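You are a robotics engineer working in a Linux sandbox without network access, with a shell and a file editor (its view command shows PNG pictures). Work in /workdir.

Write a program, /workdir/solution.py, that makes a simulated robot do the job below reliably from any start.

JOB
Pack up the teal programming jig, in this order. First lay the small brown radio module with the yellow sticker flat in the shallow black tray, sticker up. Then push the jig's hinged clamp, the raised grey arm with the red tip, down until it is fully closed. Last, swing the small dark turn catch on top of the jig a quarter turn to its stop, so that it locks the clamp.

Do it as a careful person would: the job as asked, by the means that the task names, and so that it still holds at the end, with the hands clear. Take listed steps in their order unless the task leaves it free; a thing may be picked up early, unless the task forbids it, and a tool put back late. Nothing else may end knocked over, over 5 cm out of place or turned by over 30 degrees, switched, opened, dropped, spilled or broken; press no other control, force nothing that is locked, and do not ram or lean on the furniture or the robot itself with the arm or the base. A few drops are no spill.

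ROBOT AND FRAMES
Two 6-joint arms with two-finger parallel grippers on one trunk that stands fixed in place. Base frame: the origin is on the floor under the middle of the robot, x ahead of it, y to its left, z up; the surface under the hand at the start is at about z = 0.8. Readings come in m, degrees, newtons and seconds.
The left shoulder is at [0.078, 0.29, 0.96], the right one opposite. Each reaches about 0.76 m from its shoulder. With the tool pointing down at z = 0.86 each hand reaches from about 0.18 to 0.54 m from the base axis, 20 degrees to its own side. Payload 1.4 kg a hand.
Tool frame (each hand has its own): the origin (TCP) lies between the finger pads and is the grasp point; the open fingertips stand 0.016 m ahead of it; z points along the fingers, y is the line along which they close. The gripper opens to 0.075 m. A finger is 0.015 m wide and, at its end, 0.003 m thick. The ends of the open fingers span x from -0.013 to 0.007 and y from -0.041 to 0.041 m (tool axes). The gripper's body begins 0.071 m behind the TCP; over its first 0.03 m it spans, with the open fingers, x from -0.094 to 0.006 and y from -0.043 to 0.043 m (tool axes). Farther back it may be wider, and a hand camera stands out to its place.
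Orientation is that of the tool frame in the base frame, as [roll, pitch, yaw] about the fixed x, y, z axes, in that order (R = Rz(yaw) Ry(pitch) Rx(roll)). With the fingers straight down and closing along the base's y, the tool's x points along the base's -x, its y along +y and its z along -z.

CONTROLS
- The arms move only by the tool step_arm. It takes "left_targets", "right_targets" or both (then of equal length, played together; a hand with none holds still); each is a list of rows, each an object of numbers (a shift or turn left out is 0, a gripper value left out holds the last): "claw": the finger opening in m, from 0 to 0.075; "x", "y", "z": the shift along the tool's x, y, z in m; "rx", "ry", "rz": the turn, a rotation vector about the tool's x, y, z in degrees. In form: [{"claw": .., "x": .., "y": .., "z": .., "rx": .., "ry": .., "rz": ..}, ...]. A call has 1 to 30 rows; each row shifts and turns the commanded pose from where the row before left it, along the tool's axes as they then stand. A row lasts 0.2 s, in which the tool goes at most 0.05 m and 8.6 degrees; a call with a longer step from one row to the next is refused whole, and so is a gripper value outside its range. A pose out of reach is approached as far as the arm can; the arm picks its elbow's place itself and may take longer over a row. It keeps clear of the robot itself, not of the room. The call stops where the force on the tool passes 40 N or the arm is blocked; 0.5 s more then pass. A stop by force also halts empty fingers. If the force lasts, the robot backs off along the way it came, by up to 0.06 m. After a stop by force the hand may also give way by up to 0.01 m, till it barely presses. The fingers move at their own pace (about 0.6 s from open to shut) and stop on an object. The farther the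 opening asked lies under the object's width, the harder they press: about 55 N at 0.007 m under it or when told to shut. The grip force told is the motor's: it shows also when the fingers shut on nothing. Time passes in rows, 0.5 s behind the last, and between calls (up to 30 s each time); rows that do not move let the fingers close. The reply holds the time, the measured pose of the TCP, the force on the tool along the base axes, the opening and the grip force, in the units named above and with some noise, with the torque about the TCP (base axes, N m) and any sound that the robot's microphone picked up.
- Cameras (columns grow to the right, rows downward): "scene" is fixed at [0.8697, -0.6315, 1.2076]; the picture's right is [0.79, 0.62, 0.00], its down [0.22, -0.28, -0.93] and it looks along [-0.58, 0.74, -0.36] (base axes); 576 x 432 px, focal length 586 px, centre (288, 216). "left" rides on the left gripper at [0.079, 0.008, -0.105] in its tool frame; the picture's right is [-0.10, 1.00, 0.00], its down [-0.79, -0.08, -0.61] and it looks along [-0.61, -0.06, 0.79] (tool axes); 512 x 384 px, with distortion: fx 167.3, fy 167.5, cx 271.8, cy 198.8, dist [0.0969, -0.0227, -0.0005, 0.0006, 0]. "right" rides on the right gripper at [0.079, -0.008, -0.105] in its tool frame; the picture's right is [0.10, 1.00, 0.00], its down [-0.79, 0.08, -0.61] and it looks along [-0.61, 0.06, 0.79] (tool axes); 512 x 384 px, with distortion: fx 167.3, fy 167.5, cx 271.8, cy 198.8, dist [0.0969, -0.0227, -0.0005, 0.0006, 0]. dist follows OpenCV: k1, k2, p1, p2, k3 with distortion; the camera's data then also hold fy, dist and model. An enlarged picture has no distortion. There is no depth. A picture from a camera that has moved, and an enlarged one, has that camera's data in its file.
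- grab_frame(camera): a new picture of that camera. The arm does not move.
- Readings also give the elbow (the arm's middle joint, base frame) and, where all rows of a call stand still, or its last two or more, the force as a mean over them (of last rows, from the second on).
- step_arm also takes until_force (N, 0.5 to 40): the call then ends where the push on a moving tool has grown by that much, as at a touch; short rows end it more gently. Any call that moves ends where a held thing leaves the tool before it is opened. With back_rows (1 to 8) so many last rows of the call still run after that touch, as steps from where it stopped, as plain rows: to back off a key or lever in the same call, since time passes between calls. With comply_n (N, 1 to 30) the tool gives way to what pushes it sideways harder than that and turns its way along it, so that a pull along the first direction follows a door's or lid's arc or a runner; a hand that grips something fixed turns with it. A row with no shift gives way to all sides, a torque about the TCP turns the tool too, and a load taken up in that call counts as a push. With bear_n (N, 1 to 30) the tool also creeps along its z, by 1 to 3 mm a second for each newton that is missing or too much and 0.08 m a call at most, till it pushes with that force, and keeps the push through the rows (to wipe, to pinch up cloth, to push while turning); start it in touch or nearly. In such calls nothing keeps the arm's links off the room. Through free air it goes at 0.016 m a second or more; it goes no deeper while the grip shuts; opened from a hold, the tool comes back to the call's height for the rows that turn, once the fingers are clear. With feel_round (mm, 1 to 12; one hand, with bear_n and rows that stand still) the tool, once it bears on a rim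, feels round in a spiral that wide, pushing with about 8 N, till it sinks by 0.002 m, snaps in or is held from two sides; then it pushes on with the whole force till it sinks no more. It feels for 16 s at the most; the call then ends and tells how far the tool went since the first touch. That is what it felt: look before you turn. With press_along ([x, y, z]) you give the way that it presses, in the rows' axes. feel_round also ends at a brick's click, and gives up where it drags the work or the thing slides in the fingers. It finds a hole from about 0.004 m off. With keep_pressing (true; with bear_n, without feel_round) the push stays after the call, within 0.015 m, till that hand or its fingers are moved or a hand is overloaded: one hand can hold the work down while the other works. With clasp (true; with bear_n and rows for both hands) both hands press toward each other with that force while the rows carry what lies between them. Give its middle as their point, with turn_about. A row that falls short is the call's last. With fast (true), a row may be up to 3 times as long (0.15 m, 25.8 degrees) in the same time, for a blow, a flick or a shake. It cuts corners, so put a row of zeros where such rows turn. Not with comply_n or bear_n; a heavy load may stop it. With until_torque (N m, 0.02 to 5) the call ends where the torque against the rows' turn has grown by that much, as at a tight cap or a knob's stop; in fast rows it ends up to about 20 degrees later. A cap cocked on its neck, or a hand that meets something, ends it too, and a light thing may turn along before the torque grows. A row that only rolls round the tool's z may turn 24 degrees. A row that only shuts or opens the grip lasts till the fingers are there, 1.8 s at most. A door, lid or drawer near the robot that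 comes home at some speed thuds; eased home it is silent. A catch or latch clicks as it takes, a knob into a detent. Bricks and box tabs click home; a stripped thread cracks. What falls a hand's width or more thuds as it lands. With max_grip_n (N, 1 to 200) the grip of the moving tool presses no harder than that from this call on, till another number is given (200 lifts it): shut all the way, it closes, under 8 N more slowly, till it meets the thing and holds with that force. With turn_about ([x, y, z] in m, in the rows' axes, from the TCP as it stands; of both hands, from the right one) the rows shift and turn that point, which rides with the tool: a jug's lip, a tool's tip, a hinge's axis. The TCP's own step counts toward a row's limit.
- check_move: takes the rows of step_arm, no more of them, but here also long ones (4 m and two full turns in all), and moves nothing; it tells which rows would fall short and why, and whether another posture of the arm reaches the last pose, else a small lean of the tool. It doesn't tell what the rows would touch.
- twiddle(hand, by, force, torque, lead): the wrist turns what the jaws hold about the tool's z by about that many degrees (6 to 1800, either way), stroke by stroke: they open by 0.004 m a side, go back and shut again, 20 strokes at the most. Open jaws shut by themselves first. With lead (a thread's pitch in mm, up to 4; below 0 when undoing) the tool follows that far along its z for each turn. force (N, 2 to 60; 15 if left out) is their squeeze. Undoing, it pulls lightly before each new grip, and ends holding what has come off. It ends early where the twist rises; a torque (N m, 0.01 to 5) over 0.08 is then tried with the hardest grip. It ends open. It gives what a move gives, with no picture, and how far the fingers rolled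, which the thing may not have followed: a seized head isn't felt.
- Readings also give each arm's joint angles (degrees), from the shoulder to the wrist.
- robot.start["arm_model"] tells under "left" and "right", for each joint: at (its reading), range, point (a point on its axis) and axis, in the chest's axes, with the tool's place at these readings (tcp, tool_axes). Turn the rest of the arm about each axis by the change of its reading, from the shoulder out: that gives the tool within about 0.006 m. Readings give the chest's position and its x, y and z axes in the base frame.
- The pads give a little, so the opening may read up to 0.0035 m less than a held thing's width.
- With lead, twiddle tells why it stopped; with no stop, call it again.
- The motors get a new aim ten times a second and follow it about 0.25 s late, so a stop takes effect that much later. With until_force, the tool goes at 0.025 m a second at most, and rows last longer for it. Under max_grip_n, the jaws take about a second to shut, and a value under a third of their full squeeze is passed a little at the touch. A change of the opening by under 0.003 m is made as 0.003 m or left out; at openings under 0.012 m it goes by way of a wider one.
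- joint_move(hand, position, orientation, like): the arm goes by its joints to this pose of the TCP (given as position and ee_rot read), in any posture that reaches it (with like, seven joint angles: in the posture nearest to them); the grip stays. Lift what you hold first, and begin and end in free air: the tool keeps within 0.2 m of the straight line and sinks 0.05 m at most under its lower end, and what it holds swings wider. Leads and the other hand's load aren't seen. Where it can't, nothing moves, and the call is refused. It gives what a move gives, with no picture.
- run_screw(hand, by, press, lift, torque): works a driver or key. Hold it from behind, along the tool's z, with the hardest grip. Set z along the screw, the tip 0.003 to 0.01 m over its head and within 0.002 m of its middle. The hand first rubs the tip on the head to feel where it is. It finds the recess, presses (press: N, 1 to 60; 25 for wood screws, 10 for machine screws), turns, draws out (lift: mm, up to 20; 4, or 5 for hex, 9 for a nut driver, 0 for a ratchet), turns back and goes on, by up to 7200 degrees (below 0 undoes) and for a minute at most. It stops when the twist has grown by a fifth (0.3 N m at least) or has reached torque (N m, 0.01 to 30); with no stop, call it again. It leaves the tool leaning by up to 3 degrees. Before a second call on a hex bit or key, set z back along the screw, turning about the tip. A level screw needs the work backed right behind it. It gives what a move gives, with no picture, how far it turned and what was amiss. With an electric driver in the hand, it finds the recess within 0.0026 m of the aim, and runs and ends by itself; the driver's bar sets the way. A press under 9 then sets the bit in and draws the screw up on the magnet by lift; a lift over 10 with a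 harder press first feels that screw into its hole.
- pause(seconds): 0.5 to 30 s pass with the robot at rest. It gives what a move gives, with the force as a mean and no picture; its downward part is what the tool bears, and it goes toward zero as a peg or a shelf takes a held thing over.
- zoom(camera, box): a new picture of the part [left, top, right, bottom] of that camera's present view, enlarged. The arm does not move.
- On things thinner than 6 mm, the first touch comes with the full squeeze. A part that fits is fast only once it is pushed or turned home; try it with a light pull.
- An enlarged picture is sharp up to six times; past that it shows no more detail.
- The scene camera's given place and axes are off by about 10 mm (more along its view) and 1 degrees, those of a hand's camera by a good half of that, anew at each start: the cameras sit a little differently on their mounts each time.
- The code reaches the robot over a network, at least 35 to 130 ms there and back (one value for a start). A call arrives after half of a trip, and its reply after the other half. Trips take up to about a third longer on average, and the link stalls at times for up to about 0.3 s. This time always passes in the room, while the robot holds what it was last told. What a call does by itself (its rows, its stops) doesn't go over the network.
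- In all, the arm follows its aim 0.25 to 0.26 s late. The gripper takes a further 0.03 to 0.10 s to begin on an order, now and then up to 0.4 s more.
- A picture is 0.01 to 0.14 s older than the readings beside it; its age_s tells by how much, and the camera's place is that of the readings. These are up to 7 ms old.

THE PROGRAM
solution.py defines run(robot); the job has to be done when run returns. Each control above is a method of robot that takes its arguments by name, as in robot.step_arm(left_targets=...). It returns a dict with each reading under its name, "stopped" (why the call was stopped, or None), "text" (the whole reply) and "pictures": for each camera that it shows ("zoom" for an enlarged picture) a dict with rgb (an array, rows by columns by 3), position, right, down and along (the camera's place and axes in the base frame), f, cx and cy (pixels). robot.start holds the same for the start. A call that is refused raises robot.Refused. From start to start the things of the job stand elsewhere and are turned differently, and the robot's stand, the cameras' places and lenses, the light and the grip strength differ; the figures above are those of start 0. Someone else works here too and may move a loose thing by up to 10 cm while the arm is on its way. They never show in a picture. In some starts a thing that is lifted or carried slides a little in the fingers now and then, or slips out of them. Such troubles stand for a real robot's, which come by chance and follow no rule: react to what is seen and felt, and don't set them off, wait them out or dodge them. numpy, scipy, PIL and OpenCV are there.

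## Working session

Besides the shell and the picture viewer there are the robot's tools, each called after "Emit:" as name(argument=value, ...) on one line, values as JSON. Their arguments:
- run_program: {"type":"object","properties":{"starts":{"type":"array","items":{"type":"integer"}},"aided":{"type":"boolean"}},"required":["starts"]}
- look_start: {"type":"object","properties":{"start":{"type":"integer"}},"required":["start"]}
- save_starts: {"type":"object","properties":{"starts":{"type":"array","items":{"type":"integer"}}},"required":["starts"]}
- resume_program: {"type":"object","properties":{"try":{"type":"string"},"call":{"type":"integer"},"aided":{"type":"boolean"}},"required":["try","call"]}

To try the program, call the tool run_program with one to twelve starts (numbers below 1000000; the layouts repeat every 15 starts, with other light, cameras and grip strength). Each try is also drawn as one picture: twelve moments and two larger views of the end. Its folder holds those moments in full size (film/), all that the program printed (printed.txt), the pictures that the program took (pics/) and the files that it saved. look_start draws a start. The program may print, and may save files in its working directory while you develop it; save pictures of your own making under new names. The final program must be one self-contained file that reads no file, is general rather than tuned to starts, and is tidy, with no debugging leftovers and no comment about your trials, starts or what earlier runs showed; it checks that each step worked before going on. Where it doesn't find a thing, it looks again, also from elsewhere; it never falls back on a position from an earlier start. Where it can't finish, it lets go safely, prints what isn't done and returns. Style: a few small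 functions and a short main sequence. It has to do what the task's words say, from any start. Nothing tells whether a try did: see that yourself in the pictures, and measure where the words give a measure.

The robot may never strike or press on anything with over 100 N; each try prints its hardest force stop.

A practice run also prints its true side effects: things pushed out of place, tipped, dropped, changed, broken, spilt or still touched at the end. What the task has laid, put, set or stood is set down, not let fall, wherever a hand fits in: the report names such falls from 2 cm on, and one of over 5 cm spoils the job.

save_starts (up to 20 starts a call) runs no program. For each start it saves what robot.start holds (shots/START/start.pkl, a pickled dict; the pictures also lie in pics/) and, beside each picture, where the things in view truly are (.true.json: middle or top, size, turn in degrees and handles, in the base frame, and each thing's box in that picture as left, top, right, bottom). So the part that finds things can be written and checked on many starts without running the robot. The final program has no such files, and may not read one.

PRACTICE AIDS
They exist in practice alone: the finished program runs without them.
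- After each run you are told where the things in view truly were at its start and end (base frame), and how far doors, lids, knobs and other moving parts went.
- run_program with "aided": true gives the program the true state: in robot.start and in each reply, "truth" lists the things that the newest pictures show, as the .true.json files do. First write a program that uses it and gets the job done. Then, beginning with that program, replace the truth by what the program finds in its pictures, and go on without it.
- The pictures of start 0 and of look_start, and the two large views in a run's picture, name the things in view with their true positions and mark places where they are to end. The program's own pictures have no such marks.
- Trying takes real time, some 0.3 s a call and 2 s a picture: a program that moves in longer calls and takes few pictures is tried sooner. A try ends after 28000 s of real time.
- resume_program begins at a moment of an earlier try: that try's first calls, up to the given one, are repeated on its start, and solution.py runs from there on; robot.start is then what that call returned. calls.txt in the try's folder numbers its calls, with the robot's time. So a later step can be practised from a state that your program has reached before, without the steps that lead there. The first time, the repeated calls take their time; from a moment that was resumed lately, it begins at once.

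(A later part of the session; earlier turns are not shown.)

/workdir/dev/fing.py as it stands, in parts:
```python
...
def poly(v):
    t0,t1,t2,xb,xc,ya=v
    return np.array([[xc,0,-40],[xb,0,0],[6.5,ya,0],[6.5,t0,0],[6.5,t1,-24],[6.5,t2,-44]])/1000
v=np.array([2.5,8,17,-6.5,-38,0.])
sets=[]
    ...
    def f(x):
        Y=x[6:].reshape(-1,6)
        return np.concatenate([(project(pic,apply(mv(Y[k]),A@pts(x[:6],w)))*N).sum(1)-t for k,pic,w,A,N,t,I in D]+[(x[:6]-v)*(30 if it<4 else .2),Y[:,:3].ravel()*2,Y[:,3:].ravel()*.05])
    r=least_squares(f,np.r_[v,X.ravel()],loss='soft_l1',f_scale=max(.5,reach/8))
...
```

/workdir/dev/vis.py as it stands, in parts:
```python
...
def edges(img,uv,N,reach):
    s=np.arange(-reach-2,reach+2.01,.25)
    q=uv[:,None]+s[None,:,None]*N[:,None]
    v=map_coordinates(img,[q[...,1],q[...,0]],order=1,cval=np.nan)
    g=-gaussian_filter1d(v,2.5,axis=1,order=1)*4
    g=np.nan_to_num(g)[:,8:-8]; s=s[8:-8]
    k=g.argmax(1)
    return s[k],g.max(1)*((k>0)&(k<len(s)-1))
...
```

View /tmp/a.png

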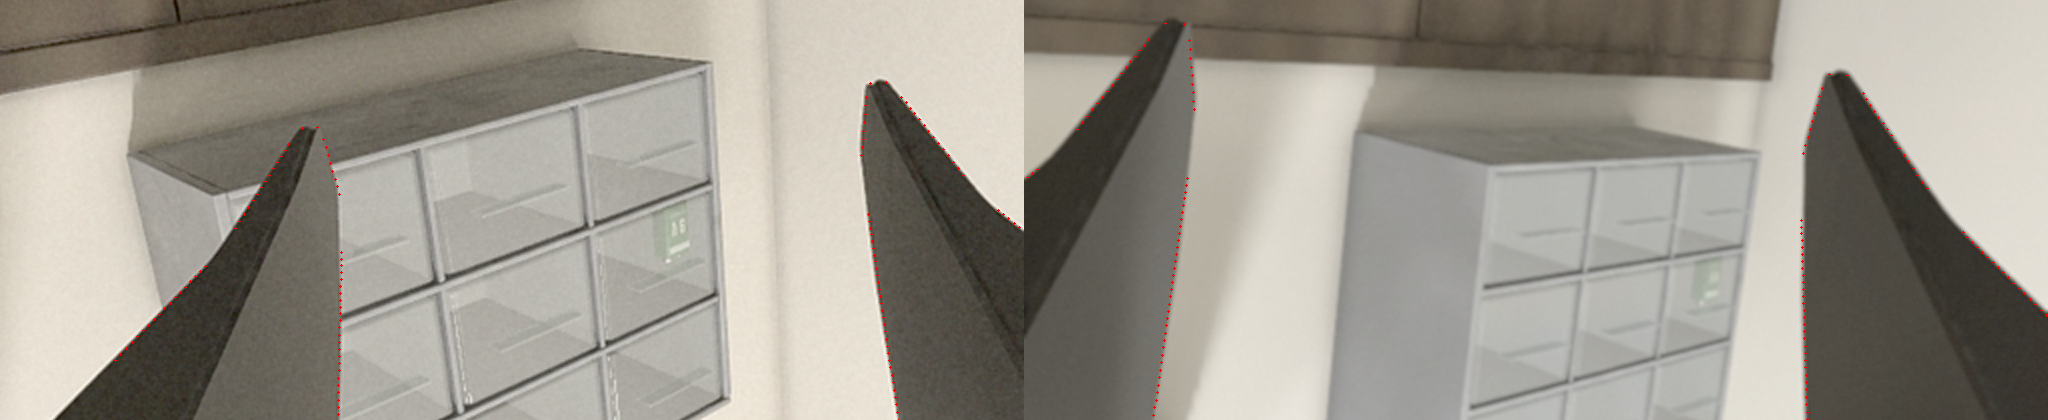

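```bash
cd /workdir/dev; sed -i 's/\[xc,0,-40\]/[xc,0,-28]/; s/Y\[:,:3\].ravel()\*2/Y[:,:3].ravel()*10/; s/v=np.array(\[2.5,8,17,-6.5,-38,0.\])/v=np.array([2.5,8,17,-6.5,-27,0.])/' fing.py; python3 fing.py
cat > p1_core.py <<'E'
"""Pack up the programming jig: module into the tray, clamp down, catch turned."""
import itertools

import cv2
import numpy as np
from scipy.ndimage import gaussian_filter1d, map_coordinates
from scipy.optimize import least_squares
from scipy.spatial.transform import Rotation

MM = 0.001
TABLE_Z = 0.8
OPEN = 0.075
inv = np.linalg.inv


class Trouble(Exception):
    """A step cannot be done."""


# ---------------------------------------------------------------- geometry

def frame(turn=(0, 0, 0), at=(0, 0, 0)):
    """Pose from a rotation vector in degrees (or a matrix) and a position."""
    pose = np.eye(4)
    pose[:3, :3] = turn if np.ndim(turn) == 2 else cv2.Rodrigues(np.radians(np.array(turn, float)))[0]
    pose[:3, 3] = at
    return pose


def apply(pose, points):
    return np.asarray(points) @ pose[:3, :3].T + pose[:3, 3]


def turn_of(pose):
    return Rotation.from_matrix(pose[:3, :3]).as_rotvec(degrees=True)


def yaw_of(pose):
    return np.degrees(np.arctan2(pose[1, 0], pose[0, 0]))


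def gap(a, b):
    return np.linalg.norm(a[:3, 3] - b[:3, 3])


def hand_pose(at, heading=0, tilt=0):
    """Fingertips at a point, pointing down, then leaned forward and swung to a heading."""
    return frame((0, 0, heading), at) @ frame((0, 180 - tilt, 0))


def raised(pose, height):
    return frame(at=(0, 0, height)) @ pose


# ---------------------------------------------------------------- arm

class Arm:
    """One arm. Its poses are those of the point midway between the fingertips."""

    JOINTS = [0, 1, 3, 4, 5, 6]
    PLAY = np.array([0.22, 0.72, 0.42, 0.2, 0.15, 0.25])  # degrees by which friction holds a joint back
    TIP = frame(at=(0, 0, 0.016))

    def __init__(self, robot, side):
        self.robot, self.side = robot, side
        self.sign = 1 if side == "left" else -1
        model, chest = robot.start["arm_model"][side], np.array(robot.start["chest position"])
        self.zero, self.range, points, axes = (
            np.array(model[key])[self.JOINTS] for key in ("at", "range", "point", "axis"))
        self.range[2, 0] = 20  # keeps the elbow from stretching straight
        self.points, self.axes = points + chest, axes / np.linalg.norm(axes, axis=1)[:, None]
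        self.home = frame(np.array(model["tool_axes"]).T, model["tcp"] + chest) @ self.TIP
        self.home = frame(turn_of(self.home), self.home[:3, 3])
        self.lens = robot.start["pictures"][side]
        self.mount = np.eye(4)
        self.q, self.slack, self.bias = self.zero.copy(), np.zeros(6), np.zeros(6)
        self.read(robot.start)
        self.command = self.pose

    def read(self, reply):
        turn = Rotation.from_euler("xyz", reply[self.side + "_ee_rot"], degrees=True).as_matrix()
        self.pose = frame(turn, reply[self.side + "_position"]) @ self.TIP
        self.width = reply[self.side + "_grip_width"]
        self.force = np.array(reply[self.side + "_wrist_force"])

    def forward(self, q):
        """Fingertip pose and Jacobian at these joint angles."""
        link, axes, points = np.eye(4), [], []
        for axis, point, angle in zip(self.axes, self.points, q - self.zero):
            axes.append(link[:3, :3] @ axis)
            points.append(apply(link, point))
            step = frame(axis * angle)
            step[:3, 3] = point - step[:3, :3] @ point
            link = link @ step
        pose = link @ self.home
        return pose, np.vstack([np.radians(np.cross(axes, pose[:3, 3] - points)).T / MM, np.transpose(axes)])

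    def solve(self, goal, seed=None, margin=1.5):
        """Joint angles for a pose, or None if it is out of reach."""
        q = self.q if seed is None else seed
        for _ in range(25):
            pose, jacobian = self.forward(q)
            error = np.r_[(goal[:3, 3] - pose[:3, 3]) / MM, turn_of(goal @ inv(pose))]
            if np.abs(error).max() < 0.02:
                return q
            step = np.linalg.lstsq(jacobian, error, rcond=1e-3)[0]
            q = np.clip(q + step / max(1, np.abs(step).max() / 30), *(self.range + [margin, -margin]).T)
        return None

    def reaches(self, goals, margin=5):
        """Whether all these poses can be reached, with something to spare."""
        return all(self.solve(goal, self.zero, margin) is not None for goal in goals)

    def play(self, path, claw=None, **options):
        """Follow a path of joint angles, leading each joint by its friction."""
        rows = []
        for q in path:
            self.slack = np.clip(self.slack + 8 * (q - self.q), -self.PLAY, self.PLAY)
            self.q, command = q, self.forward(q + self.slack + self.bias)[0]
            step = self.TIP @ inv(self.command) @ command @ inv(self.TIP)
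            rows.append(dict(zip(("x", "y", "z", "rx", "ry", "rz"), np.r_[step[:3, 3], turn_of(step)].tolist())))
            self.command = command
        if claw is not None:
            rows[0]["claw"] = float(claw)
        for first in range(0, len(rows), 30):
            if not self.send(rows[first:first + 30], **options):
                return False
        return True

    def send(self, rows, **options):
        reply = self.robot.step_arm(**{self.side + "_targets": rows}, **options)
        self.read(reply)
        if reply["stopped"] or "out of reach" in reply["text"]:
            self.q = np.array(reply[self.side + "_joint angles"])[self.JOINTS]
            self.command, self.slack, self.bias = self.pose, np.zeros(6), np.zeros(6)
            return False
        return True

    def swing(self, goal, claw=None):
        """Go through free air to a pose, all joints together."""
        q = self.solve(goal, self.zero)
        if q is None:
            raise Trouble("a pose is out of reach")
        count = int(np.abs(q - self.q).sum() / 6 + gap(goal, self.pose) / 0.06) + 1
        return self.play(np.linspace(self.q, q, count + 1)[1:], claw)

    def glide(self, *goals, step=0.01, claw=None, **options):
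        """Go in straight lines through these poses, by about step metres a row."""
        path, start = [self.q], self.forward(self.q)[0]
        for goal in goals:
            turn, shift = turn_of(goal @ inv(start)), goal[:3, 3] - start[:3, 3]
            count = int(max(np.linalg.norm(shift) / step, np.linalg.norm(turn) / 4)) + 1
            for part in np.linspace(0, 1, count + 1)[1:]:
                path.append(self.solve(frame(frame(turn * part)[:3, :3] @ start[:3, :3], start[:3, 3] + shift * part),
                                       path[-1]))
                if path[-1] is None:
                    raise Trouble("a pose is out of reach")
            start = goal
        return self.play(path[1:], claw, **options)

    def settle(self, within=0.0008):
        """In free air, work off what friction has left of the last move."""
        wanted = self.q
        for _ in range(3):
            q = self.solve(self.pose, wanted, -5)
            if q is None or gap(self.pose, self.forward(wanted)[0]) < within:
                return
            lead = wanted + self.slack + self.bias - q
            self.bias = np.clip(np.clip(self.bias, lead - self.PLAY, lead + self.PLAY), -1, 1)
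            self.q, self.slack = q, np.clip(lead - self.bias, -self.PLAY, self.PLAY)
            if not self.play([wanted]):
                return

    def grip(self, width, force=200):
        self.send([{"claw": float(width)}], max_grip_n=force)

    def look(self, point, power):
        """Enlarged hand picture around a point, with the camera's place corrected."""
        nominal = camera_of(self.lens)
        placed = self.pose @ inv(self.home) @ nominal
        view = zoom(self.robot, self.side, dict(self.lens, camera=placed), point, power)
        view["camera"] = self.pose @ self.mount @ inv(self.pose) @ view["camera"]
        return view


# ---------------------------------------------------------------- pictures

def camera_of(picture):
    axes = np.array([picture["right"], picture["down"], picture["along"]]).T
    return frame(Rotation.from_matrix(axes).as_matrix(), picture["position"])


def project(view, points):
    local = apply(inv(view["camera"]), points)
    return local[..., :2] / np.maximum(local[..., 2:], 0.01) * view["f"] + [view["cx"] - 0.5, view["cy"] - 0.5]


def rays(view, pixels):
    flat = (np.asarray(pixels) - [view["cx"] - 0.5, view["cy"] - 0.5]) / view["f"]
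    ahead = np.concatenate([flat, np.ones_like(flat[..., :1])], -1) @ view["camera"][:3, :3].T
    return ahead / np.linalg.norm(ahead, axis=-1, keepdims=True)


def zoom(robot, camera, view, point, power):
    size = np.array(view["rgb"].shape[1::-1])
    half = size / 2 / power
    middle = np.clip(project(view, point), half, size - half)
    box = np.r_[middle - half, middle + half].round().astype(int).tolist()
    picture = robot.zoom(camera=camera, box=box)["pictures"]["zoom"]
    return dict(picture, camera=camera_of(picture))


def tones(rgb):
    """Maps in which things of one colour stand out."""
    r, g, b = cv2.GaussianBlur(rgb.astype(np.float32), (0, 0), 0.7).transpose(2, 0, 1)
    grey = (r + g + b) / 3
    return dict(blue=b - r, green=g - (r + b) / 2, red=r - g, yellow=(r + g) / 2 - b, teal=(g + b) / 2 - r,
                light=grey, dark=-50 * np.log(grey + 10))


def block(tone, middle, size, rounding=0, pose=np.eye(4)):
    """A part of a model: a rounded box (given in mm) that stands out in one tone."""
    corners = np.array(list(itertools.product((-0.5, 0.5), repeat=3))) * (np.array(size) - 2 * rounding)
    return dict(tone=tone, points=apply(pose, (corners + middle) * MM), rounding=rounding * MM)


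def outline(view, pose, part):
    """Points along a part's outline as seen, with outward normals and its rounding in pixels."""
    corners = part["points"]
    pixels = project(view, apply(pose, corners))
    order = part.get("order")
    if order is None:
        order = cv2.convexHull(pixels.astype(np.float32), returnPoints=False)[:, 0]
        order = np.r_[order, order[0]]
    points, normals = [np.zeros((0, 3))], [np.zeros((0, 2))]
    for a, b in zip(order, order[1:]):
        du, dv = pixels[b] - pixels[a]
        length = np.hypot(du, dv)
        if 3 < length < 2000:
            along = np.linspace(0.12, 0.88, max(int(length / 5), 2))[:, None]
            points.append(corners[a] + along * (corners[b] - corners[a]))
            normals.append(np.tile([dv / length, -du / length], (len(along), 1)))
    points = np.vstack(points)
    depth = apply(inv(view["camera"]) @ pose, points)[:, 2]
    return points, np.vstack(normals), part["rounding"] * view["f"] / depth


def drops(image, pixels, normals, reach):
    """Where along each normal the image falls most steeply, and how steeply."""
    offsets = np.arange(-reach - 2, reach + 2.01, 0.25)
    probes = pixels[:, None] + offsets[None, :, None] * normals[:, None]
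    profile = map_coordinates(image, [probes[..., 1], probes[..., 0]], order=1, cval=np.nan)
    slope = np.nan_to_num(-4 * gaussian_filter1d(profile, 2.5, axis=1, order=1))[:, 8:-8]
    best = slope.argmax(1)
    return offsets[best + 8], slope.max(1) * (best > 0) * (best < slope.shape[1] - 1)


def match_edges(view, pose, parts, reach):
    """Model points, their normals and the places (along these) of the edges found near them."""
    if "tones" not in view:
        view["tones"] = tones(view["rgb"])
    found, sought = [], 0
    for part in parts:
        points, normals, rounding = outline(view, pose, part)
        pixels = project(view, apply(pose, points))
        offset, slope = drops(view["tones"][part["tone"]], pixels + rounding[:, None] * normals, normals, reach)
        clear = slope > max(1.5, 0.25 * np.percentile(np.r_[slope, 0], 80))
        found.append((points[clear], normals[clear], ((pixels * normals).sum(1) + offset)[clear]))
        sought += len(points)
    return *(np.concatenate(column) for column in zip(*found)), max(sought, 1)


def fit(view, pose, parts, reaches=(12, 8, 5, 3, 2), stiff=(0.1, 0.1, 0.1, 0.02, 0.02, 0.02)):
    """Lay a model on the picture's edges. Gives its pose and the share of its outline that was met."""
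    change, share = np.zeros(6), 0

    def moved(x):
        return pose @ frame(x[:3], x[3:] * MM)

    for reach in reaches:
        points, normals, places, sought = match_edges(view, moved(change), parts, reach)
        if len(points) < 8:
            return pose, 0

        def misses(x):
            return (project(view, apply(moved(x), points)) * normals).sum(1) - places

        for _ in range(3):
            weight = 1 / np.hypot(1, misses(change) / max(reach / 4, 0.5))
            change = least_squares(lambda x: np.r_[misses(x) * weight, x * stiff], change, method="lm").x
        share = (np.abs(misses(change)) < 1.2).sum() / sought
    return moved(change), share


# ---------------------------------------------------------------- the hand camera's place

FINGER = np.array([[-26, 0, -28], [-7.6, 0, 0], [6.5, -0.3, 0], [6.5, 2.7, 0], [6.5, 7, -24], [6.5, 15.5, -44]]) * MM


def calibrate(arm):
    """Find where the hand camera truly sits, from the outline of the open fingers against the room."""
    for heading in (10, -15, 35):
        arm.swing(hand_pose((0.42, 0.27 * arm.sign, 1.04), heading * arm.sign, 70), OPEN)
        arm.mount = np.eye(4)
        view = arm.look(apply(arm.pose, (0, 0, -0.012)), 3)
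        finger = FINGER + (0, arm.width / 2, 0)
        parts = [dict(tone="dark", points=finger, rounding=0, order=range(6)),
                 dict(tone="dark", points=finger * (1, -1, 1), rounding=0, order=range(5, -1, -1))]
        seen, share = fit(view, arm.pose, parts, (40, 30, 20, 12, 8, 5, 3, 3), (5, 5, 5, 0.05, 0.05, 0.05))
        if share > 0.6:
            arm.mount = inv(seen) @ arm.pose
            return
    raise Trouble(f"the {arm.side} camera does not show its fingers clearly")
E
```

```text
['stopped', 'text', '3.54 times; it has an f, cx and cy of its own', 'truth', 'pictures']
[  2.91   6.8   14.84  -5.92 -26.41  -0.15]
[[-0.01  0.53  0.14 -3.4   2.87 -3.48]
 [-0.53 -0.22 -0.08 -8.95  4.3   6.62]
 [ 0.53  0.34 -0.13 -1.15 -2.88 -1.97]
 [ 0.03  0.15 -0.02  1.04  3.13  4.45]]
0 252 0.25 0.54
1 72 -0.01 0.47
2 20 -0.12 0.58
3 126 0.0 0.44
4 138 0.24 0.43
6 242 -0.0 0.58
7 49 -0.0 0.65
8 18 -0.62 0.91
9 128 -0.26 0.44
10 152 0.22 0.5
```

```bash
cd /workdir/dev; sed -i 's/^FINGER = .*/FINGER = np.array([[-26.4, 0, -28], [-5.9, 0, 0], [6.5, 0, 0], [6.5, 2.9, 0], [6.5, 6.8, -24], [6.5, 14.8, -44]]) * MM/' p1_core.py
cat > t1.py <<'E'
from p1_core import *
import pickle,time
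np.set_printoptions(precision=1,suppress=True,linewidth=170)
class R: start=pickle.load(open('../shots/1/start.pkl','rb'))
a=Arm(R,'left')
t=time.time()
for p in [(0.656,0.074,0.897),(0.706,0.024,0.897),(0.72,0.02,0.905),(0.636,0.052,0.855),(0.65,0.05,0.865),(0.586,0.102,0.855)]:
    for hd in (20,10,0,-10,-20,-35,-50,-65):
        for tl in range(10,90,2):
            q=a.solve(hand_pose(p,hd,tl),a.zero,5)
            if q is not None: print(p,hd,tl,q); break
        else: print(p,hd,None)
print(time.time()-t)
E
python3 t1.py
```

```text
(0.656, 0.074, 0.897) 20 50 [ 28.3  67.1  26.8  47.7 124.9  35.8]
(0.656, 0.074, 0.897) 10 46 [ 26.1  63.3  32.9  43.9 115.1  26.9]
(0.656, 0.074, 0.897) 0 42 [ 24.1  65.7  26.6  48.3 105.8  18.3]
(0.656, 0.074, 0.897) -10 42 [22.5 60.8 36.5 41.4 98.3  9.4]
(0.656, 0.074, 0.897) -20 40 [20.9 64.8 27.7 47.5 90.6  0.7]
(0.656, 0.074, 0.897) -35 42 [ 18.5  61.9  34.3  43.1  79.  -12.4]
(0.656, 0.074, 0.897) -50 46 [ 15.7  61.9  35.7  41.9  66.1 -25.4]
(0.656, 0.074, 0.897) -65 54 [ 12.   64.5  34.   41.9  49.8 -37.9]
(0.706, 0.024, 0.897) 20 74 [ 34.   75.2  29.8  11.  141.   20.8]
(0.706, 0.024, 0.897) 10 64 [ 30.9  73.6  25.2  24.  126.   20.8]
(0.706, 0.024, 0.897) 0 60 [ 28.4  68.7  32.5  22.1 114.4  15.1]
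(0.706, 0.024, 0.897) -10 56 [ 26.   70.5  26.5  28.1 103.2   9.1]
(0.706, 0.024, 0.897) -20 56 [23.8 66.9 33.8 23.4 93.2  2.1]
(0.706, 0.024, 0.897) -35 56 [20.6 69.6 28.2 27.  78.1 -8.2]
(0.706, 0.024, 0.897) -50 62 [ 16.9  68.7  33.8  19.9  61.2 -17. ]
(0.706, 0.024, 0.897) -65 72 [ 12.8  75.4  27.6  14.9  41.3 -21.7]
(0.72, 0.02, 0.905) 20 80 [ 34.2  79.5  25.7   1.5 143.   13.5]
(0.72, 0.02, 0.905) 10 70 [ 31.3  73.5  28.9  13.5 128.3  16.7]
(0.72, 0.02, 0.905) 0 64 [ 28.5  71.3  28.9  18.8 115.4  13.4]
(0.72, 0.02, 0.905) -10 62 [ 26.1  67.6  35.2  16.2 104.2   7.7]
(0.72, 0.02, 0.905) -20 60 [23.7 68.3 32.4 19.4 93.2  1.8]
(0.72, 0.02, 0.905) -35 60 [20.2 71.6 25.6 23.7 77.2 -7.5]
(0.72, 0.02, 0.905) -50 66 [ 16.4  72.   28.8  17.3  59.6 -15.1]
(0.72, 0.02, 0.905) -65 80 [ 11.9  77.3  30.3  -1.3  38.1 -13. ]
(0.636, 0.052, 0.855) 20 46 [ 30.4  68.6  30.9  47.1 123.7  40. ]
(0.636, 0.052, 0.855) 10 40 [ 28.   70.4  25.2  51.  113.3  30.9]
(0.636, 0.052, 0.855) 0 38 [ 26.5  67.   31.4  46.6 105.9  21.4]
(0.636, 0.052, 0.855) -10 36 [25.  67.9 29.1 47.9 98.8 12.2]
(0.636, 0.052, 0.855) -20 36 [23.7 65.7 33.5 44.8 92.2  3. ]
(0.636, 0.052, 0.855) -35 36 [ 21.8  67.3  30.2  47.1  82.3 -10.7]
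(0.636, 0.052, 0.855) -50 38 [ 19.7  69.8  25.8  50.4  71.9 -24.7]
(0.636, 0.052, 0.855) -65 44 [ 16.8  70.9  25.3  50.9  58.8 -38.8]
(0.65, 0.05, 0.865) 20 50 [ 30.7  70.5  27.1  45.4 126.4  38.2]
(0.65, 0.05, 0.865) 10 46 [ 28.6  65.6  35.4  40.  116.7  29. ]
(0.65, 0.05, 0.865) 0 42 [ 26.5  66.3  32.5  42.3 107.4  20.4]
(0.65, 0.05, 0.865) -10 40 [24.9 66.5 31.6 42.9 99.5 11.5]
(0.65, 0.05, 0.865) -20 40 [23.4 64.4 35.8 39.8 92.2  2.6]
(0.65, 0.05, 0.865) -35 40 [ 21.2  66.1  32.3  42.4  81.2 -10.7]
(0.65, 0.05, 0.865) -50 44 [ 18.5  64.7  36.5  39.3  68.7 -23.8]
(0.65, 0.05, 0.865) -65 50 [ 15.4  68.9  30.5  43.   54.3 -37.1]
(0.586, 0.102, 0.855) 20 26 [ 23.5  63.9  32.7  63.9 107.6  40.4]
(0.586, 0.102, 0.855) 10 24 [ 22.5  63.7  32.7  62.9 102.6  30.2]
(0.586, 0.102, 0.855) 0 22 [21.7 66.4 27.3 65.7 98.  20.2]
(0.586, 0.102, 0.855) -10 22 [21.2 64.3 31.6 62.5 94.2 10.4]
(0.586, 0.102, 0.855) -20 22 [20.7 63.6 32.9 61.5 90.3  0.6]
(0.586, 0.102, 0.855) -35 22 [ 19.9  64.9  30.4  63.4  84.4 -14. ]
(0.586, 0.102, 0.855) -50 24 [ 18.8  63.3  33.7  62.2  77.9 -28.9]
(0.586, 0.102, 0.855) -65 26 [ 17.6  66.5  27.3  67.9  71.2 -44.3]
6.741588830947876
```

```bash
cd /workdir/dev; cat > t1.py <<'E'
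from p1_core import *
import pickle,time
np.set_printoptions(precision=1,suppress=True,linewidth=170)
class R: start=pickle.load(open('../shots/1/start.pkl','rb'))
a=Arm(R,'left')
for p in [(0.636,0.052,0.858),(0.65,0.048,0.868),(0.636,0.102,0.858),(0.586,0.052,0.858),(0.586,0.102,0.858)]:
    for hd in (-70,-75,-80,-85,-90,-95):
        for tl in range(10,90,2):
            q=a.solve(hand_pose(p,hd,tl),a.zero,3)
            if q is not None: print(np.array(p)*1000,hd,tl,q); break
        else: print(p,hd,None)
E
python3 t1.py
```

```text
[636.  52. 858.] -70 48 [ 15.4  70.5  27.2  49.6  52.7 -43.3]
[636.  52. 858.] -75 54 [ 13.5  69.5  32.   45.2  44.7 -47.3]
[636.  52. 858.] -80 60 [ 11.7  72.7  28.4  46.2  36.4 -51.5]
[636.  52. 858.] -85 70 [  9.3  75.8  28.3  41.6  24.4 -53.2]
[636.  52. 858.] -90 82 [  7.3  79.9  29.4  28.6  10.8 -47.4]
(0.636, 0.052, 0.858) -95 None
[650.  48. 868.] -70 54 [ 14.1  70.4  28.6  43.3  47.9 -41. ]
[650.  48. 868.] -75 60 [ 12.3  71.   30.6  39.9  39.7 -44.1]
[650.  48. 868.] -80 66 [ 10.6  76.2  23.6  41.8  31.2 -47.2]
[650.  48. 868.] -85 76 [  8.5  78.8  25.6  32.4  19.4 -45.1]
[650.  48. 868.] -90 86 [  7.1  81.2  31.5   6.8   8.1 -29.3]
(0.65, 0.048, 0.868) -95 None
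[636. 102. 858.] -70 46 [ 10.8  68.5  29.6  54.   51.9 -49.3]
[636. 102. 858.] -75 52 [  8.9  69.1  30.9  52.5  43.9 -54.2]
[636. 102. 858.] -80 60 [  6.6  72.1  28.8  52.7  33.9 -59.1]
[636. 102. 858.] -85 74 [  3.6  76.2  29.2  47.   18.1 -61.2]
(0.636, 0.102, 0.858) -90 None
(0.636, 0.102, 0.858) -95 None
[586.  52. 858.] -70 32 [ 20.8  68.1  25.1  64.6  66.4 -44.5]
[586.  52. 858.] -75 36 [ 19.4  65.   32.3  60.3  61.  -49.7]
[586.  52. 858.] -80 38 [ 18.5  68.6  25.6  65.3  57.3 -55.4]
[586.  52. 858.] -85 44 [ 16.5  68.   28.7  63.7  49.7 -61.3]
[586.  52. 858.] -90 52 [ 14.   71.1  25.9  65.8  40.1 -67.9]
[586.  52. 858.] -95 74 [  9.   76.9  26.3  63.1  16.5 -75.7]
[586. 102. 858.] -70 28 [ 16.8  66.4  27.1  68.8  67.9 -49.7]
[586. 102. 858.] -75 30 [ 16.   67.7  25.   70.8  64.6 -55.2]
[586. 102. 858.] -80 34 [ 14.6  66.9  27.4  70.   59.4 -61.1]
[586. 102. 858.] -85 40 [ 12.5  67.2  28.5  70.1  52.2 -67.6]
[586. 102. 858.] -90 50 [  9.4  70.6  25.5  72.9  40.9 -75.6]
(0.586, 0.102, 0.858) -95 None
```

```bash
cd /workdir/dev; cat > p2_jig.py <<'E'


# ---------------------------------------------------------------- finding things

def top_view(view, height, middle, half, pitch):
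    """The picture laid out on a level plane, and the place (x, y) of each of its pixels."""
    xs, ys = (np.arange(m - h, m + h, pitch) for m, h in zip(middle, half))
    places = np.stack(np.meshgrid(xs, ys, [height], indexing="ij"), -1)[:, :, 0]
    pixels = project(view, places).astype(np.float32)
    return cv2.remap(view["rgb"], pixels, None, cv2.INTER_LINEAR), places


def on_level(view, pixels, height):
    """Where the lines of sight through these pixels meet a level plane."""
    eye, ahead = view["camera"][:3, 3], rays(view, pixels)
    return eye + ahead * (height - eye[2]) / np.minimum(ahead[..., 2:], -0.01)


def patches(view, mask, height, least, most):
    """Middles of the mask's patches that, lying at this height, cover least to most square mm."""
    found = []
    for contour in cv2.findContours(mask.astype(np.uint8), cv2.RETR_EXTERNAL, cv2.CHAIN_APPROX_SIMPLE)[0]:
        corners = (contour + [[-0.5, -0.5], [-0.5, 0.5], [0.5, -0.5], [0.5, 0.5]]).reshape(-1, 2)
        shape = cv2.moments(cv2.convexHull((on_level(view, corners, height)[:, :2] / MM).astype(np.float32)))
        if least < shape["m00"] < most:
            found.append(np.array([shape["m10"] / shape["m00"] * MM, shape["m01"] / shape["m00"] * MM, height]))
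    return found


def channels(view):
    return cv2.GaussianBlur(view["rgb"].astype(np.float32), (0, 0), 0.6).transpose(2, 0, 1)


def contrast(view, pose, parts):
    """How sharply the picture changes, on average, across a model's outline."""
    if "tones" not in view:
        view["tones"] = tones(view["rgb"])
    steps = []
    for part in parts:
        points, normals, rounding = outline(view, pose, part)
        pixels = project(view, apply(pose, points)) + rounding[:, None] * normals
        inside, outside = (map_coordinates(view["tones"][part["tone"]], (pixels + side * normals).T[::-1], order=1)
                           for side in (-1.5, 1.5))
        steps.append(np.tanh((inside - outside) / 30))
    return np.r_[np.concatenate(steps), 0].mean()


# ---------------------------------------------------------------- the jig
# Its frame: on the table under its middle, x from the display toward the clamp's hinge, z up.

DISPLAY, KEY = np.array([-36, 28, 28.5]), np.array([-36, -48, 30])
JIG = [block("blue", DISPLAY, (16, 72, 0)), block("green", KEY, (16, 24, 4), 1),
       block("light", (-55, -40, 18.5), (0, 28, 10)), block("teal", (0, 0, 15), (110, 150, 26), 2)]
RED_TIP = np.array([-59.4, 0, 9])


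def clamp_pose(angle):
    return frame((0, angle, 0), np.array([42, 34, 42]) * MM)


def catch_pose(angle):
    """The middle of the catch's wing, with x along the catch's arm."""
    return frame((0, 0, angle - 90), np.array([-4, 62, 57]) * MM)


def jig_guesses(view):
    """Rough poses of the jig, from a blue display with a green key beside it."""
    r, g, b = channels(view)
    height, eye = TABLE_Z + DISPLAY[2] * MM, view["camera"][:3, 3]
    displays = patches(view, (b > 1.45 * g) & (b > 1.7 * r) & (b > 50), height, 500, 3500)
    keys = patches(view, (g > 1.15 * r) & (g > 1.2 * b) & (g > 90), height, 150, 1800)
    guesses = []
    for display, key in itertools.product(displays, keys):
        scale = np.linalg.norm(DISPLAY - KEY) * MM / np.linalg.norm(display - key)
        if 0.65 < scale < 1.5:
            yaw = np.degrees(np.arctan2(key[0] - display[0], display[1] - key[1]))
            guesses.append(frame((0, 0, yaw), eye + (display - eye) * scale) @ frame(at=-DISPLAY * MM))
    return guesses


def best_fit(view, guesses, parts, least, **options):
    fits = [fit(view, guess, parts, **options) for guess in guesses]
    pose, share = max(fits, key=lambda f: f[1], default=(None, 0))
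    print("   share", round(share, 2), len(guesses))
    return pose if share > least else None


def least_tilt(arm, jig, point, heading, start):
    """The smallest tilt, from start on, at which the hand reaches a point of the jig with ease."""
    for tilt in range(start, 80, 3):
        if arm.reaches([jig @ hand_pose(point, heading, tilt)], margin=8):
            return tilt
    raise Trouble("the jig is out of reach")


def inspect_jig(arm, jig):
    """From just above it: the jig's pose, and the angles of its clamp and its catch."""
    for heading, spot in ((-10, (-45, 45, 100)), (-25, (-55, 70, 110)), (5, (-60, 20, 110))):
        spot = np.array(spot) * MM
        arm.glide(jig @ hand_pose(spot, heading, least_tilt(arm, jig, spot, heading, 35)), step=0.025, claw=OPEN)
        view = arm.look(apply(jig, (-0.01, 0.01, 0.03)), 1.7)
        seen = best_fit(view, [jig] + jig_guesses(view), JIG, 0.5)
        if seen is not None:
            close = arm.look(apply(seen, (0, 0.045, 0.06)), 3.5)
            clamp = max(range(-4, 110), key=lambda angle: contrast(
                view, seen @ clamp_pose(angle), [block("red", RED_TIP, (12, 22, 14), 2)]))
            catch = max(range(-6, 97), key=lambda angle: contrast(
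                close, seen @ catch_pose(angle), [block("dark", (0, 0, 0), (22, 4, 12), 1)]))
            return seen, clamp, catch
    raise Trouble("the jig is not to be seen")


def back_off(pose, distance):
    return pose @ frame(at=(0, 0, -distance))


def swing_clamp(arm, jig, angle, to):
    """Bring the clamp over from where it leans back, holding its tip lightly."""
    def hold(at):
        tip = apply(clamp_pose(at), RED_TIP * MM)
        return jig @ hand_pose(tip, 0, np.interp(at, (to, angle), (45, tilt))) @ frame(at=(0, 0, 0.007))

    tilt = least_tilt(arm, jig, apply(clamp_pose(angle), RED_TIP * MM) + (0.007, 0, 0), 0, 45)
    arm.glide(back_off(hold(angle), 0.04), step=0.02, claw=0.05)
    arm.glide(hold(angle))
    arm.settle()
    arm.grip(0, force=10)
    print("pinch", arm.width)
    arm.glide(*map(hold, np.linspace(angle, to, 12)[1:]))
    print("swung", arm.width, arm.force, (arm.pose - hold(to))[:3, 3] / MM)
    arm.grip(0.036)
    arm.glide(back_off(hold(to), 0.03))


def press_clamp(arm, jig, angle):
    """Push the clamp's tip down with the shut fingers."""
    def touch(at, height):
        spot = apply(clamp_pose(at), (RED_TIP + (0, 0, 7 + height)) * MM)
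        return jig @ hand_pose(spot, -10, 45) @ frame(at=(-0.0065, 0, 0))

    arm.glide(touch(angle, 20), step=0.02, claw=0)
    arm.settle()
    arm.glide(*(touch(at, 0) for at in np.linspace(angle, 0, 4)), step=0.005)
    for depth in (-3, -6, -10, -15):
        print("press", arm.force, (arm.pose - touch(0, 0))[:3, 3] / MM)
        arm.glide(touch(0, depth), step=0.004)
    print("press", arm.force, (arm.pose - touch(0, 0))[:3, 3] / MM)
    arm.glide(touch(0, 30))


def twist_catch(arm, jig, angle, to):
    """Take the catch by its wing and turn it as far as the wrist follows."""
    def hold(at):
        return jig @ catch_pose(at) @ hand_pose((0.003, 0, 0.002), 0, tilt)

    tilt = least_tilt(arm, jig, catch_pose(to)[:3, 3], to - 90, 45)
    arm.glide(back_off(hold(angle), 0.035), step=0.02, claw=0.024)
    arm.glide(hold(angle))
    arm.settle()
    arm.look(arm.pose[:3, 3], 4)
    arm.grip(0, force=12)
    print("pinch", arm.width)
    arm.glide(*map(hold, np.linspace(angle, to, 9)[1:]))
    print("turned", arm.width, arm.force, (arm.pose - hold(to))[:3, 3] / MM)
    arm.look(arm.pose[:3, 3], 4)
    arm.grip(0.02)
    arm.glide(back_off(hold(to), 0.035))


def push_catch(arm, jig):
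    """Push the tail of the catch's wing away with the shut fingers, till the catch meets its stop."""
    def touch(ahead):
        spot = catch_pose(0)[:3, 3] + np.array([ahead - 2, 7.5, 1]) * MM
        return jig @ hand_pose(spot, -5, 45) @ frame(at=(0.0059, 0, 0))

    arm.glide(raised(touch(-20), 0.02), step=0.02, claw=0)
    arm.glide(touch(-16))
    arm.settle()
    arm.look(arm.pose[:3, 3], 4)
    for ahead in (-3, 0, 2, 4):
        arm.glide(touch(ahead), step=0.003)
        print("push", arm.force, (arm.pose - touch(0))[:3, 3] / MM)
    arm.look(arm.pose[:3, 3], 4)
    arm.glide(touch(-15), raised(touch(-25), 0.025))
E
cat > devtail.py <<'E'


import pickle, traceback
np.set_printoptions(precision=2, suppress=True, linewidth=170)
_run = run
_zoom = zoom
VIEWS = []
def zoom(*a):
    v = _zoom(*a); v["name"] = a[1]; VIEWS.append(v); return v
def run(robot):
    try:
        _run(robot)
    except Exception:
        print(traceback.format_exc())
    pickle.dump([{k: w for k, w in v.items() if k != "tones"} for v in VIEWS], open("views.pkl", "wb"))
E
cat > e3.py <<'E'


def run(robot):
    arm = Arm(robot, "left")
    calibrate(arm)
    print("mount", arm.mount[:3, 3] / MM, turn_of(arm.mount))
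    scene = robot.start["pictures"]["scene"]
    jig = jig_guesses(dict(scene, camera=camera_of(scene)))[0]
    print(jig[:3, 3] * 1000, yaw_of(jig))
    arm.swing(hand_pose((0.42, 0.1, 0.98), -10, 35))
    view = arm.look(jig[:3, 3], 2)
    jig = best_fit(view, jig_guesses(view), JIG, 0.4)
    def insp():
        j, a, b = inspect_jig(arm, jig)
        print("jig", j[:3, 3] * 1000, turn_of(j), a, b)
        return j, a, b
    jig, clamp, catch = insp()
    swing_clamp(arm, jig, clamp, 30)
    jig, clamp, catch = insp()
    press_clamp(arm, jig, clamp)
    jig, clamp, catch = insp()
    if clamp < 4:
        twist_catch(arm, jig, catch, 30)
        jig, clamp, catch = insp()
        push_catch(arm, jig)
        jig, clamp, catch = insp()
E
cat p1_core.py p2_jig.py e3.py devtail.py > ../solution.py
cat > t2.py <<'E'
import sys; sys.path.insert(0,'..')
from solution import *
for i in range(15):
    s=pickle.load(open(f'../shots/{i}/start.pkl','rb')); sc=s['pictures']['scene']
    print(i,[(g[:3,3]*1000,round(yaw_of(g))) for g in jig_guesses(dict(sc,camera=camera_of(sc)))])
E
python3 t2.py
```

```text
0 [(array([576.31, 103.46, 766.92]), -4)]
1 [(array([665.57,  11.39, 806.75]), -2)]
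2 [(array([587.92,   6.8 , 806.8 ]), 0)]
3 [(array([597.35,  85.58, 773.77]), 0)]
4 [(array([609.4 , 122.42, 821.66]), 1)]
5 [(array([610.14,  82.81, 778.83]), -5), (array([588.52, 132.25, 758.25]), 5)]
6 [(array([614.64,  95.77, 790.25]), -6)]
7 []
8 [(array([684.5 , 102.35, 779.49]), 2)]
9 [(array([618.62,  30.42, 789.61]), -6)]
10 [(array([638.02,  12.74, 821.64]), 0), (array([ 729.85, -388.03,  937.35]), 174), (array([ 806.82, -643.85,  868.88]), -146)]
11 [(array([631.28,  65.93, 774.43]), -2)]
12 [(array([568.68,  87.58, 758.07]), 1)]
13 [(array([577.72,  90.36, 765.2 ]), -6), (array([563.56, 128.28, 751.39]), 3)]
14 [(array([569.58,  76.55, 803.16]), 0)]
```

Emit:
run_program(starts=[1], aided=true)

```text
start 1: the program ran to its end; ended at 36 s after 20 calls; force stops 0; side effects: none; picture: runs/005_start1/film.png
truly, at the start (base frame, m): spare radio module with the yellow sticker middle [0.361, -0.007, 0.805], turned 51.0 degrees; black module tray middle [0.363, -0.244, 0.804], turned 9.0 degrees; jig clamp middle [0.696, 0.024, 0.881], turned to 105.0 degrees (shut 0.0, open 105.0); jig turn catch middle [0.643, 0.052, 0.852], turned to 90.0 degrees (shut 0.0, open 90.0); START key middle [0.604, -0.058, 0.83], slid to -0.0 (shut 0.0, open 0.002); module programming jig middle [0.64, -0.01, 0.823], turned -90.0 degrees
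truly, at the end (base frame, m): spare radio module with the yellow sticker middle [0.361, -0.007, 0.805], turned 51.0 degrees; black module tray middle [0.363, -0.244, 0.804], turned 9.0 degrees; jig clamp middle [0.659, 0.024, 0.877], turned to 50.2 degrees (shut 0.0, open 105.0); jig turn catch middle [0.643, 0.052, 0.852], turned to 90.0 degrees (shut 0.0, open 90.0); module programming jig middle [0.64, -0.01, 0.823], turned -90.0 degrees; START key middle [0.604, -0.058, 0.83], slid to -0.0 (shut 0.0, open 0.002); yellow screen cloth middle [0.804, 0.069, 0.803], its own corners [[0.735, 0.134, 0.803], [0.742, 0.006, 0.805], [0.869, 0.007, 0.803], [0.863, 0.134, 0.803]], 100% lying open; jig USB lead middle [0.785, -0.071, 0.807]; grey jig plug middle [0.81, -0.169, 0.82], turned 180.0 degrees; PING key middle [0.778, -0.215, 0.84], slid to -0.0 (shut 0.0, open 0.002); LOG key middle [0.778, -0.249, 0.84], slid to -0.0 (shut 0.0, open 0.002); fresh fume filter middle [0.91, -0.065, 0.807], turned -90.0 degrees; METER key middle [0.778, -0.283, 0.84], slid to -0.0 (shut 0.0, open 0.002); tester contact arm middle [0.599, -0.356, 0.834], turned to -40.0 degrees (shut -40.0, open 0.0); FLASH key middle [0.778, -0.317, 0.84], slid to -0.0 (shut 0.0, open 0.002); memory stick middle [0.697, -0.346, 0.804], turned -11.0 degrees
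truly, parts that move: jig clamp turns from 0 (shut) to 105 (open) degrees: 105 at the start, 50.2 to 105 on the way, 50.2 at the end; jig turn catch turns from 0 (shut) to 90 (open) degrees: 90 at the start, 90 to 90 on the way, 90 at the end; START key slides from 0 (shut) to 2 (open) mm: -0 at the start, -0 to -0 on the way, -0 at the end; PING key slides from 0 (shut) to 2 (open) mm: -0 at the start, -0 to -0 on the way, -0 at the end; console power switch turns from -12 (shut) to 12 (open) degrees: 12 at the start, 12 to 12 on the way, 12 at the end; LOG key slides from 0 (shut) to 2 (open) mm: -0 at the start, -0 to -0 on the way, -0 at the end; METER key slides from 0 (shut) to 2 (open) mm: -0 at the start, -0 to -0 on the way, -0 at the end; tester contact arm turns from -40 (shut) to 0 (open) degrees: -40 at the start, -40 to -40 on the way, -40 at the end
mount [-0.63 -2.98 -4.71] [-0.02 -0.05 -0.03]
[665.57  11.39 806.75] -1.9241135214367966
   share 0.83 1
   share 0.99 2
jig [641.97 -10.4  802.79] [-0.8  -0.69 -2.3 ] 100 92
pinch 0.022
swung 0.0217 [-2.5  1.5  0.5] [ 4.52 -0.98  2.44]
   share 0.99 2
jig [641.24 -10.77 803.04] [-0.88 -0.79 -2.53] 51 87
Traceback (most recent call last):
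  File "solution.py", line 535, in run
    _run(robot)
    ~~~~^^^^^^^
  File "solution.py", line 517, in run
    press_clamp(arm, jig, clamp)
    ~~~~~~~~~~~^^^^^^^^^^^^^^^^^
  File "solution.py", line 454, in press_clamp
    arm.glide(touch(angle, 20), step=0.02, claw=0)
    ~~~~~~~~~^^^^^^^^^^^^^^^^^^^^^^^^^^^^^^^^^^^^^
  File "solution.py", line 157, in glide
    raise Trouble("a pose is out of reach")
<run_path>.Trouble: a pose is out of reach
```

```bash
cd /workdir/runs/005_start1; cat calls.txt | tr '\n' ';'; ls film pics | tr '\n' ' '; python3 - <<'E'
from PIL import Image
import glob
fs=sorted(glob.glob('film/*.png'))[4:]
print(Image.open(fs[0]).size)
W=Image.new('RGB',(4*480,2*420))
for j,f in enumerate(fs):
    im=Image.open(f); s=im.width/576
    W.paste(im.crop((int(400*s),int(170*s),int(560*s),int(310*s))).resize((480,420),Image.LANCZOS),(480*(j%4),420*(j//4)))
W.save('/tmp/a.png')
E
```

```text
1 6.6 s step_arm;2 10.8 s step_arm;3 10.9 s zoom;4 17.4 s step_arm;5 17.4 s zoom;6 19.9 s step_arm;7 20.0 s zoom;8 20.2 s zoom;9 22.4 s step_arm;10 24.0 s step_arm;11 24.8 s step_arm;12 25.6 s step_arm;13 26.4 s step_arm;14 29.1 s step_arm;15 32.0 s step_arm;16 33.0 s step_arm;17 34.1 s step_arm;18 35.5 s step_arm;19 35.6 s zoom;20 35.8 s zoom;film: 00_0s.png 01_7s.png 02_7s.png 03_17s.png 04_17s.png 05_22s.png 06_22s.png 07_29s.png 08_29s.png 09_36s.png 10_36s.png 11_36s.png  pics: 000_left.json 000_left.png 000_right.json 000_right.png 000_scene.json 000_scene.png 004_zoom.json 004_zoom.png 007_zoom.json 007_zoom.png 009_zoom.json 009_zoom.png 010_zoom.json 010_zoom.png 024_zoom.json 024_zoom.png 025_zoom.json 025_zoom.png (640, 400)
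```

View /tmp/a.png

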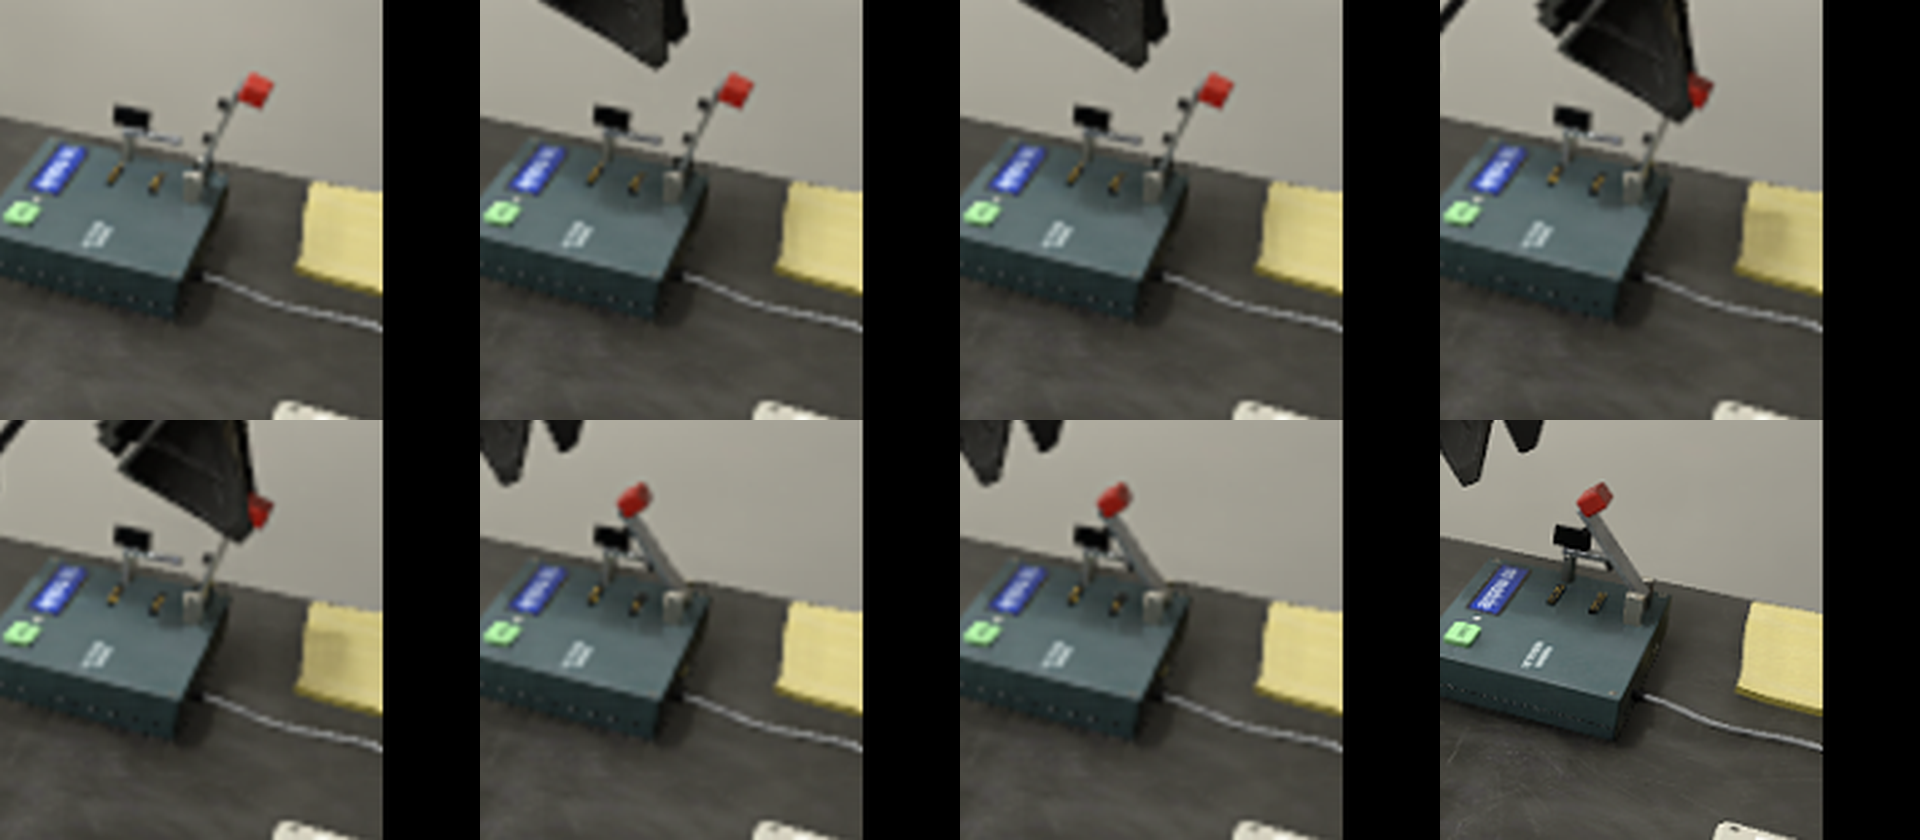

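```bash
cd /workdir/dev; cat >> devtail.py <<'E'

_send = Arm.send
WATCH = []
def send(self, rows, **k):
    ok = _send(self, rows, **k)
    if not ok: print("   !! stopped", self.last_text[-400:].replace("\n", " | "))
    for l in self.last_text.split("\n"):
        if "sound" in l or "hear" in l or "slid" in l or "left the" in l: print("   ~~", l)
    if WATCH:
        sc = self.robot.start["pictures"]["scene"]
        v = _zoom(self.robot, "scene", dict(sc, camera=camera_of(sc)), WATCH[0] if WATCH[0] is not None else self.pose[:3, 3], 5)
        v["name"] = "watch"; VIEWS.append(v)
    return ok
Arm.send = send
_read = Arm.read
def read(self, reply):
    self.last_text = reply["text"]; _read(self, reply)
Arm.read = read
E
python3 - <<'E'
s=open('p2_jig.py').read()
s=s.replace('''RED_TIP = np.array([-59.4, 0, 9])
''','''RED_TIP = np.array([-59.4, 0, 9])
CLAMP = [block("red", RED_TIP, (12, 22, 14), 2), block("light", (-36, 0, 0), (60, 16, 5))]
WING = [block("dark", (0, 0, 0), (22, 4, 12), 1)]
''')
s=s.replace('''            close = arm.look(apply(seen, (0, 0.045, 0.06)), 3.5)
            clamp = max(range(-4, 110), key=lambda angle: contrast(
                view, seen @ clamp_pose(angle), [block("red", RED_TIP, (12, 22, 14), 2)]))
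            catch = max(range(-6, 97), key=lambda angle: contrast(
                close, seen @ catch_pose(angle), [block("dark", (0, 0, 0), (22, 4, 12), 1)]))
''','''            close = arm.look(apply(seen, (0.01, 0.045, 0.068)), 3)
            clamp = max(range(-4, 106), key=lambda angle: contrast(close, seen @ clamp_pose(angle), CLAMP))
            catch = max(range(-6, 91), key=lambda angle: contrast(close, seen @ catch_pose(angle), WING))
''')
s=s.replace("@ frame(at=(0, 0, 0.007))","@ frame(at=(0, 0, 0.01))").replace("+ (0.007, 0, 0), 0, 45)","+ (0.008, 0, 0), 0, 45)")
s=s.replace('''        return jig @ hand_pose(spot, -10, 45) @ frame(at=(-0.0065, 0, 0))

    arm.glide(touch(angle, 20), step=0.02, claw=0)''','''        return jig @ hand_pose(spot, -10, tilt) @ frame(at=(-0.0065, 0, 0))

    tilt = least_tilt(arm, jig, apply(clamp_pose(angle), (RED_TIP + (0, 0, 30)) * MM), -10, 42)
    arm.grip(0)
    arm.glide(touch(angle, 15), step=0.02)''')
open('p2_jig.py','w').write(s)
s=open('e3.py').read()
s=s.replace("    swing_clamp(arm, jig, clamp, 30)","    WATCH.append(jig[:3,3]+[0.01,0.045,0.07])\n    swing_clamp(arm, jig, clamp, 25)")
open('e3.py','w').write(s)
E
cat p1_core.py p2_jig.py e3.py devtail.py > ../solution.py
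cat > vs.py <<'E'
import sys,pickle,cv2,numpy as np
run,name,cols,scale=sys.argv[1],sys.argv[2].split(','),int(sys.argv[3]),float(sys.argv[4])
V=[(i,v) for i,v in enumerate(pickle.load(open(f'/workdir/runs/{run}/views.pkl','rb'))) if v['name'] in name]
if len(sys.argv)>5: V=eval('V['+sys.argv[5]+']') if ':' in sys.argv[5] else [v for v in V if v[0] in eval('['+sys.argv[5]+']')]
w,h=int(512*scale),int(384*scale)
ims=[]
for i,v in V:
    im=cv2.resize((255*(v['rgb']/255.)**.8).astype('u1'),(w,h),interpolation=cv2.INTER_AREA); cv2.putText(im,str(i),(3,14),0,.5,(255,255,0)); ims.append(im)
while len(ims)%cols: ims.append(ims[0]*0)
cv2.imwrite('/tmp/a.png',np.vstack([np.hstack(ims[k:k+cols]) for k in range(0,len(ims),cols)])[...,::-1])
print([i for i,v in V])
E
```

```text
(no output)
```

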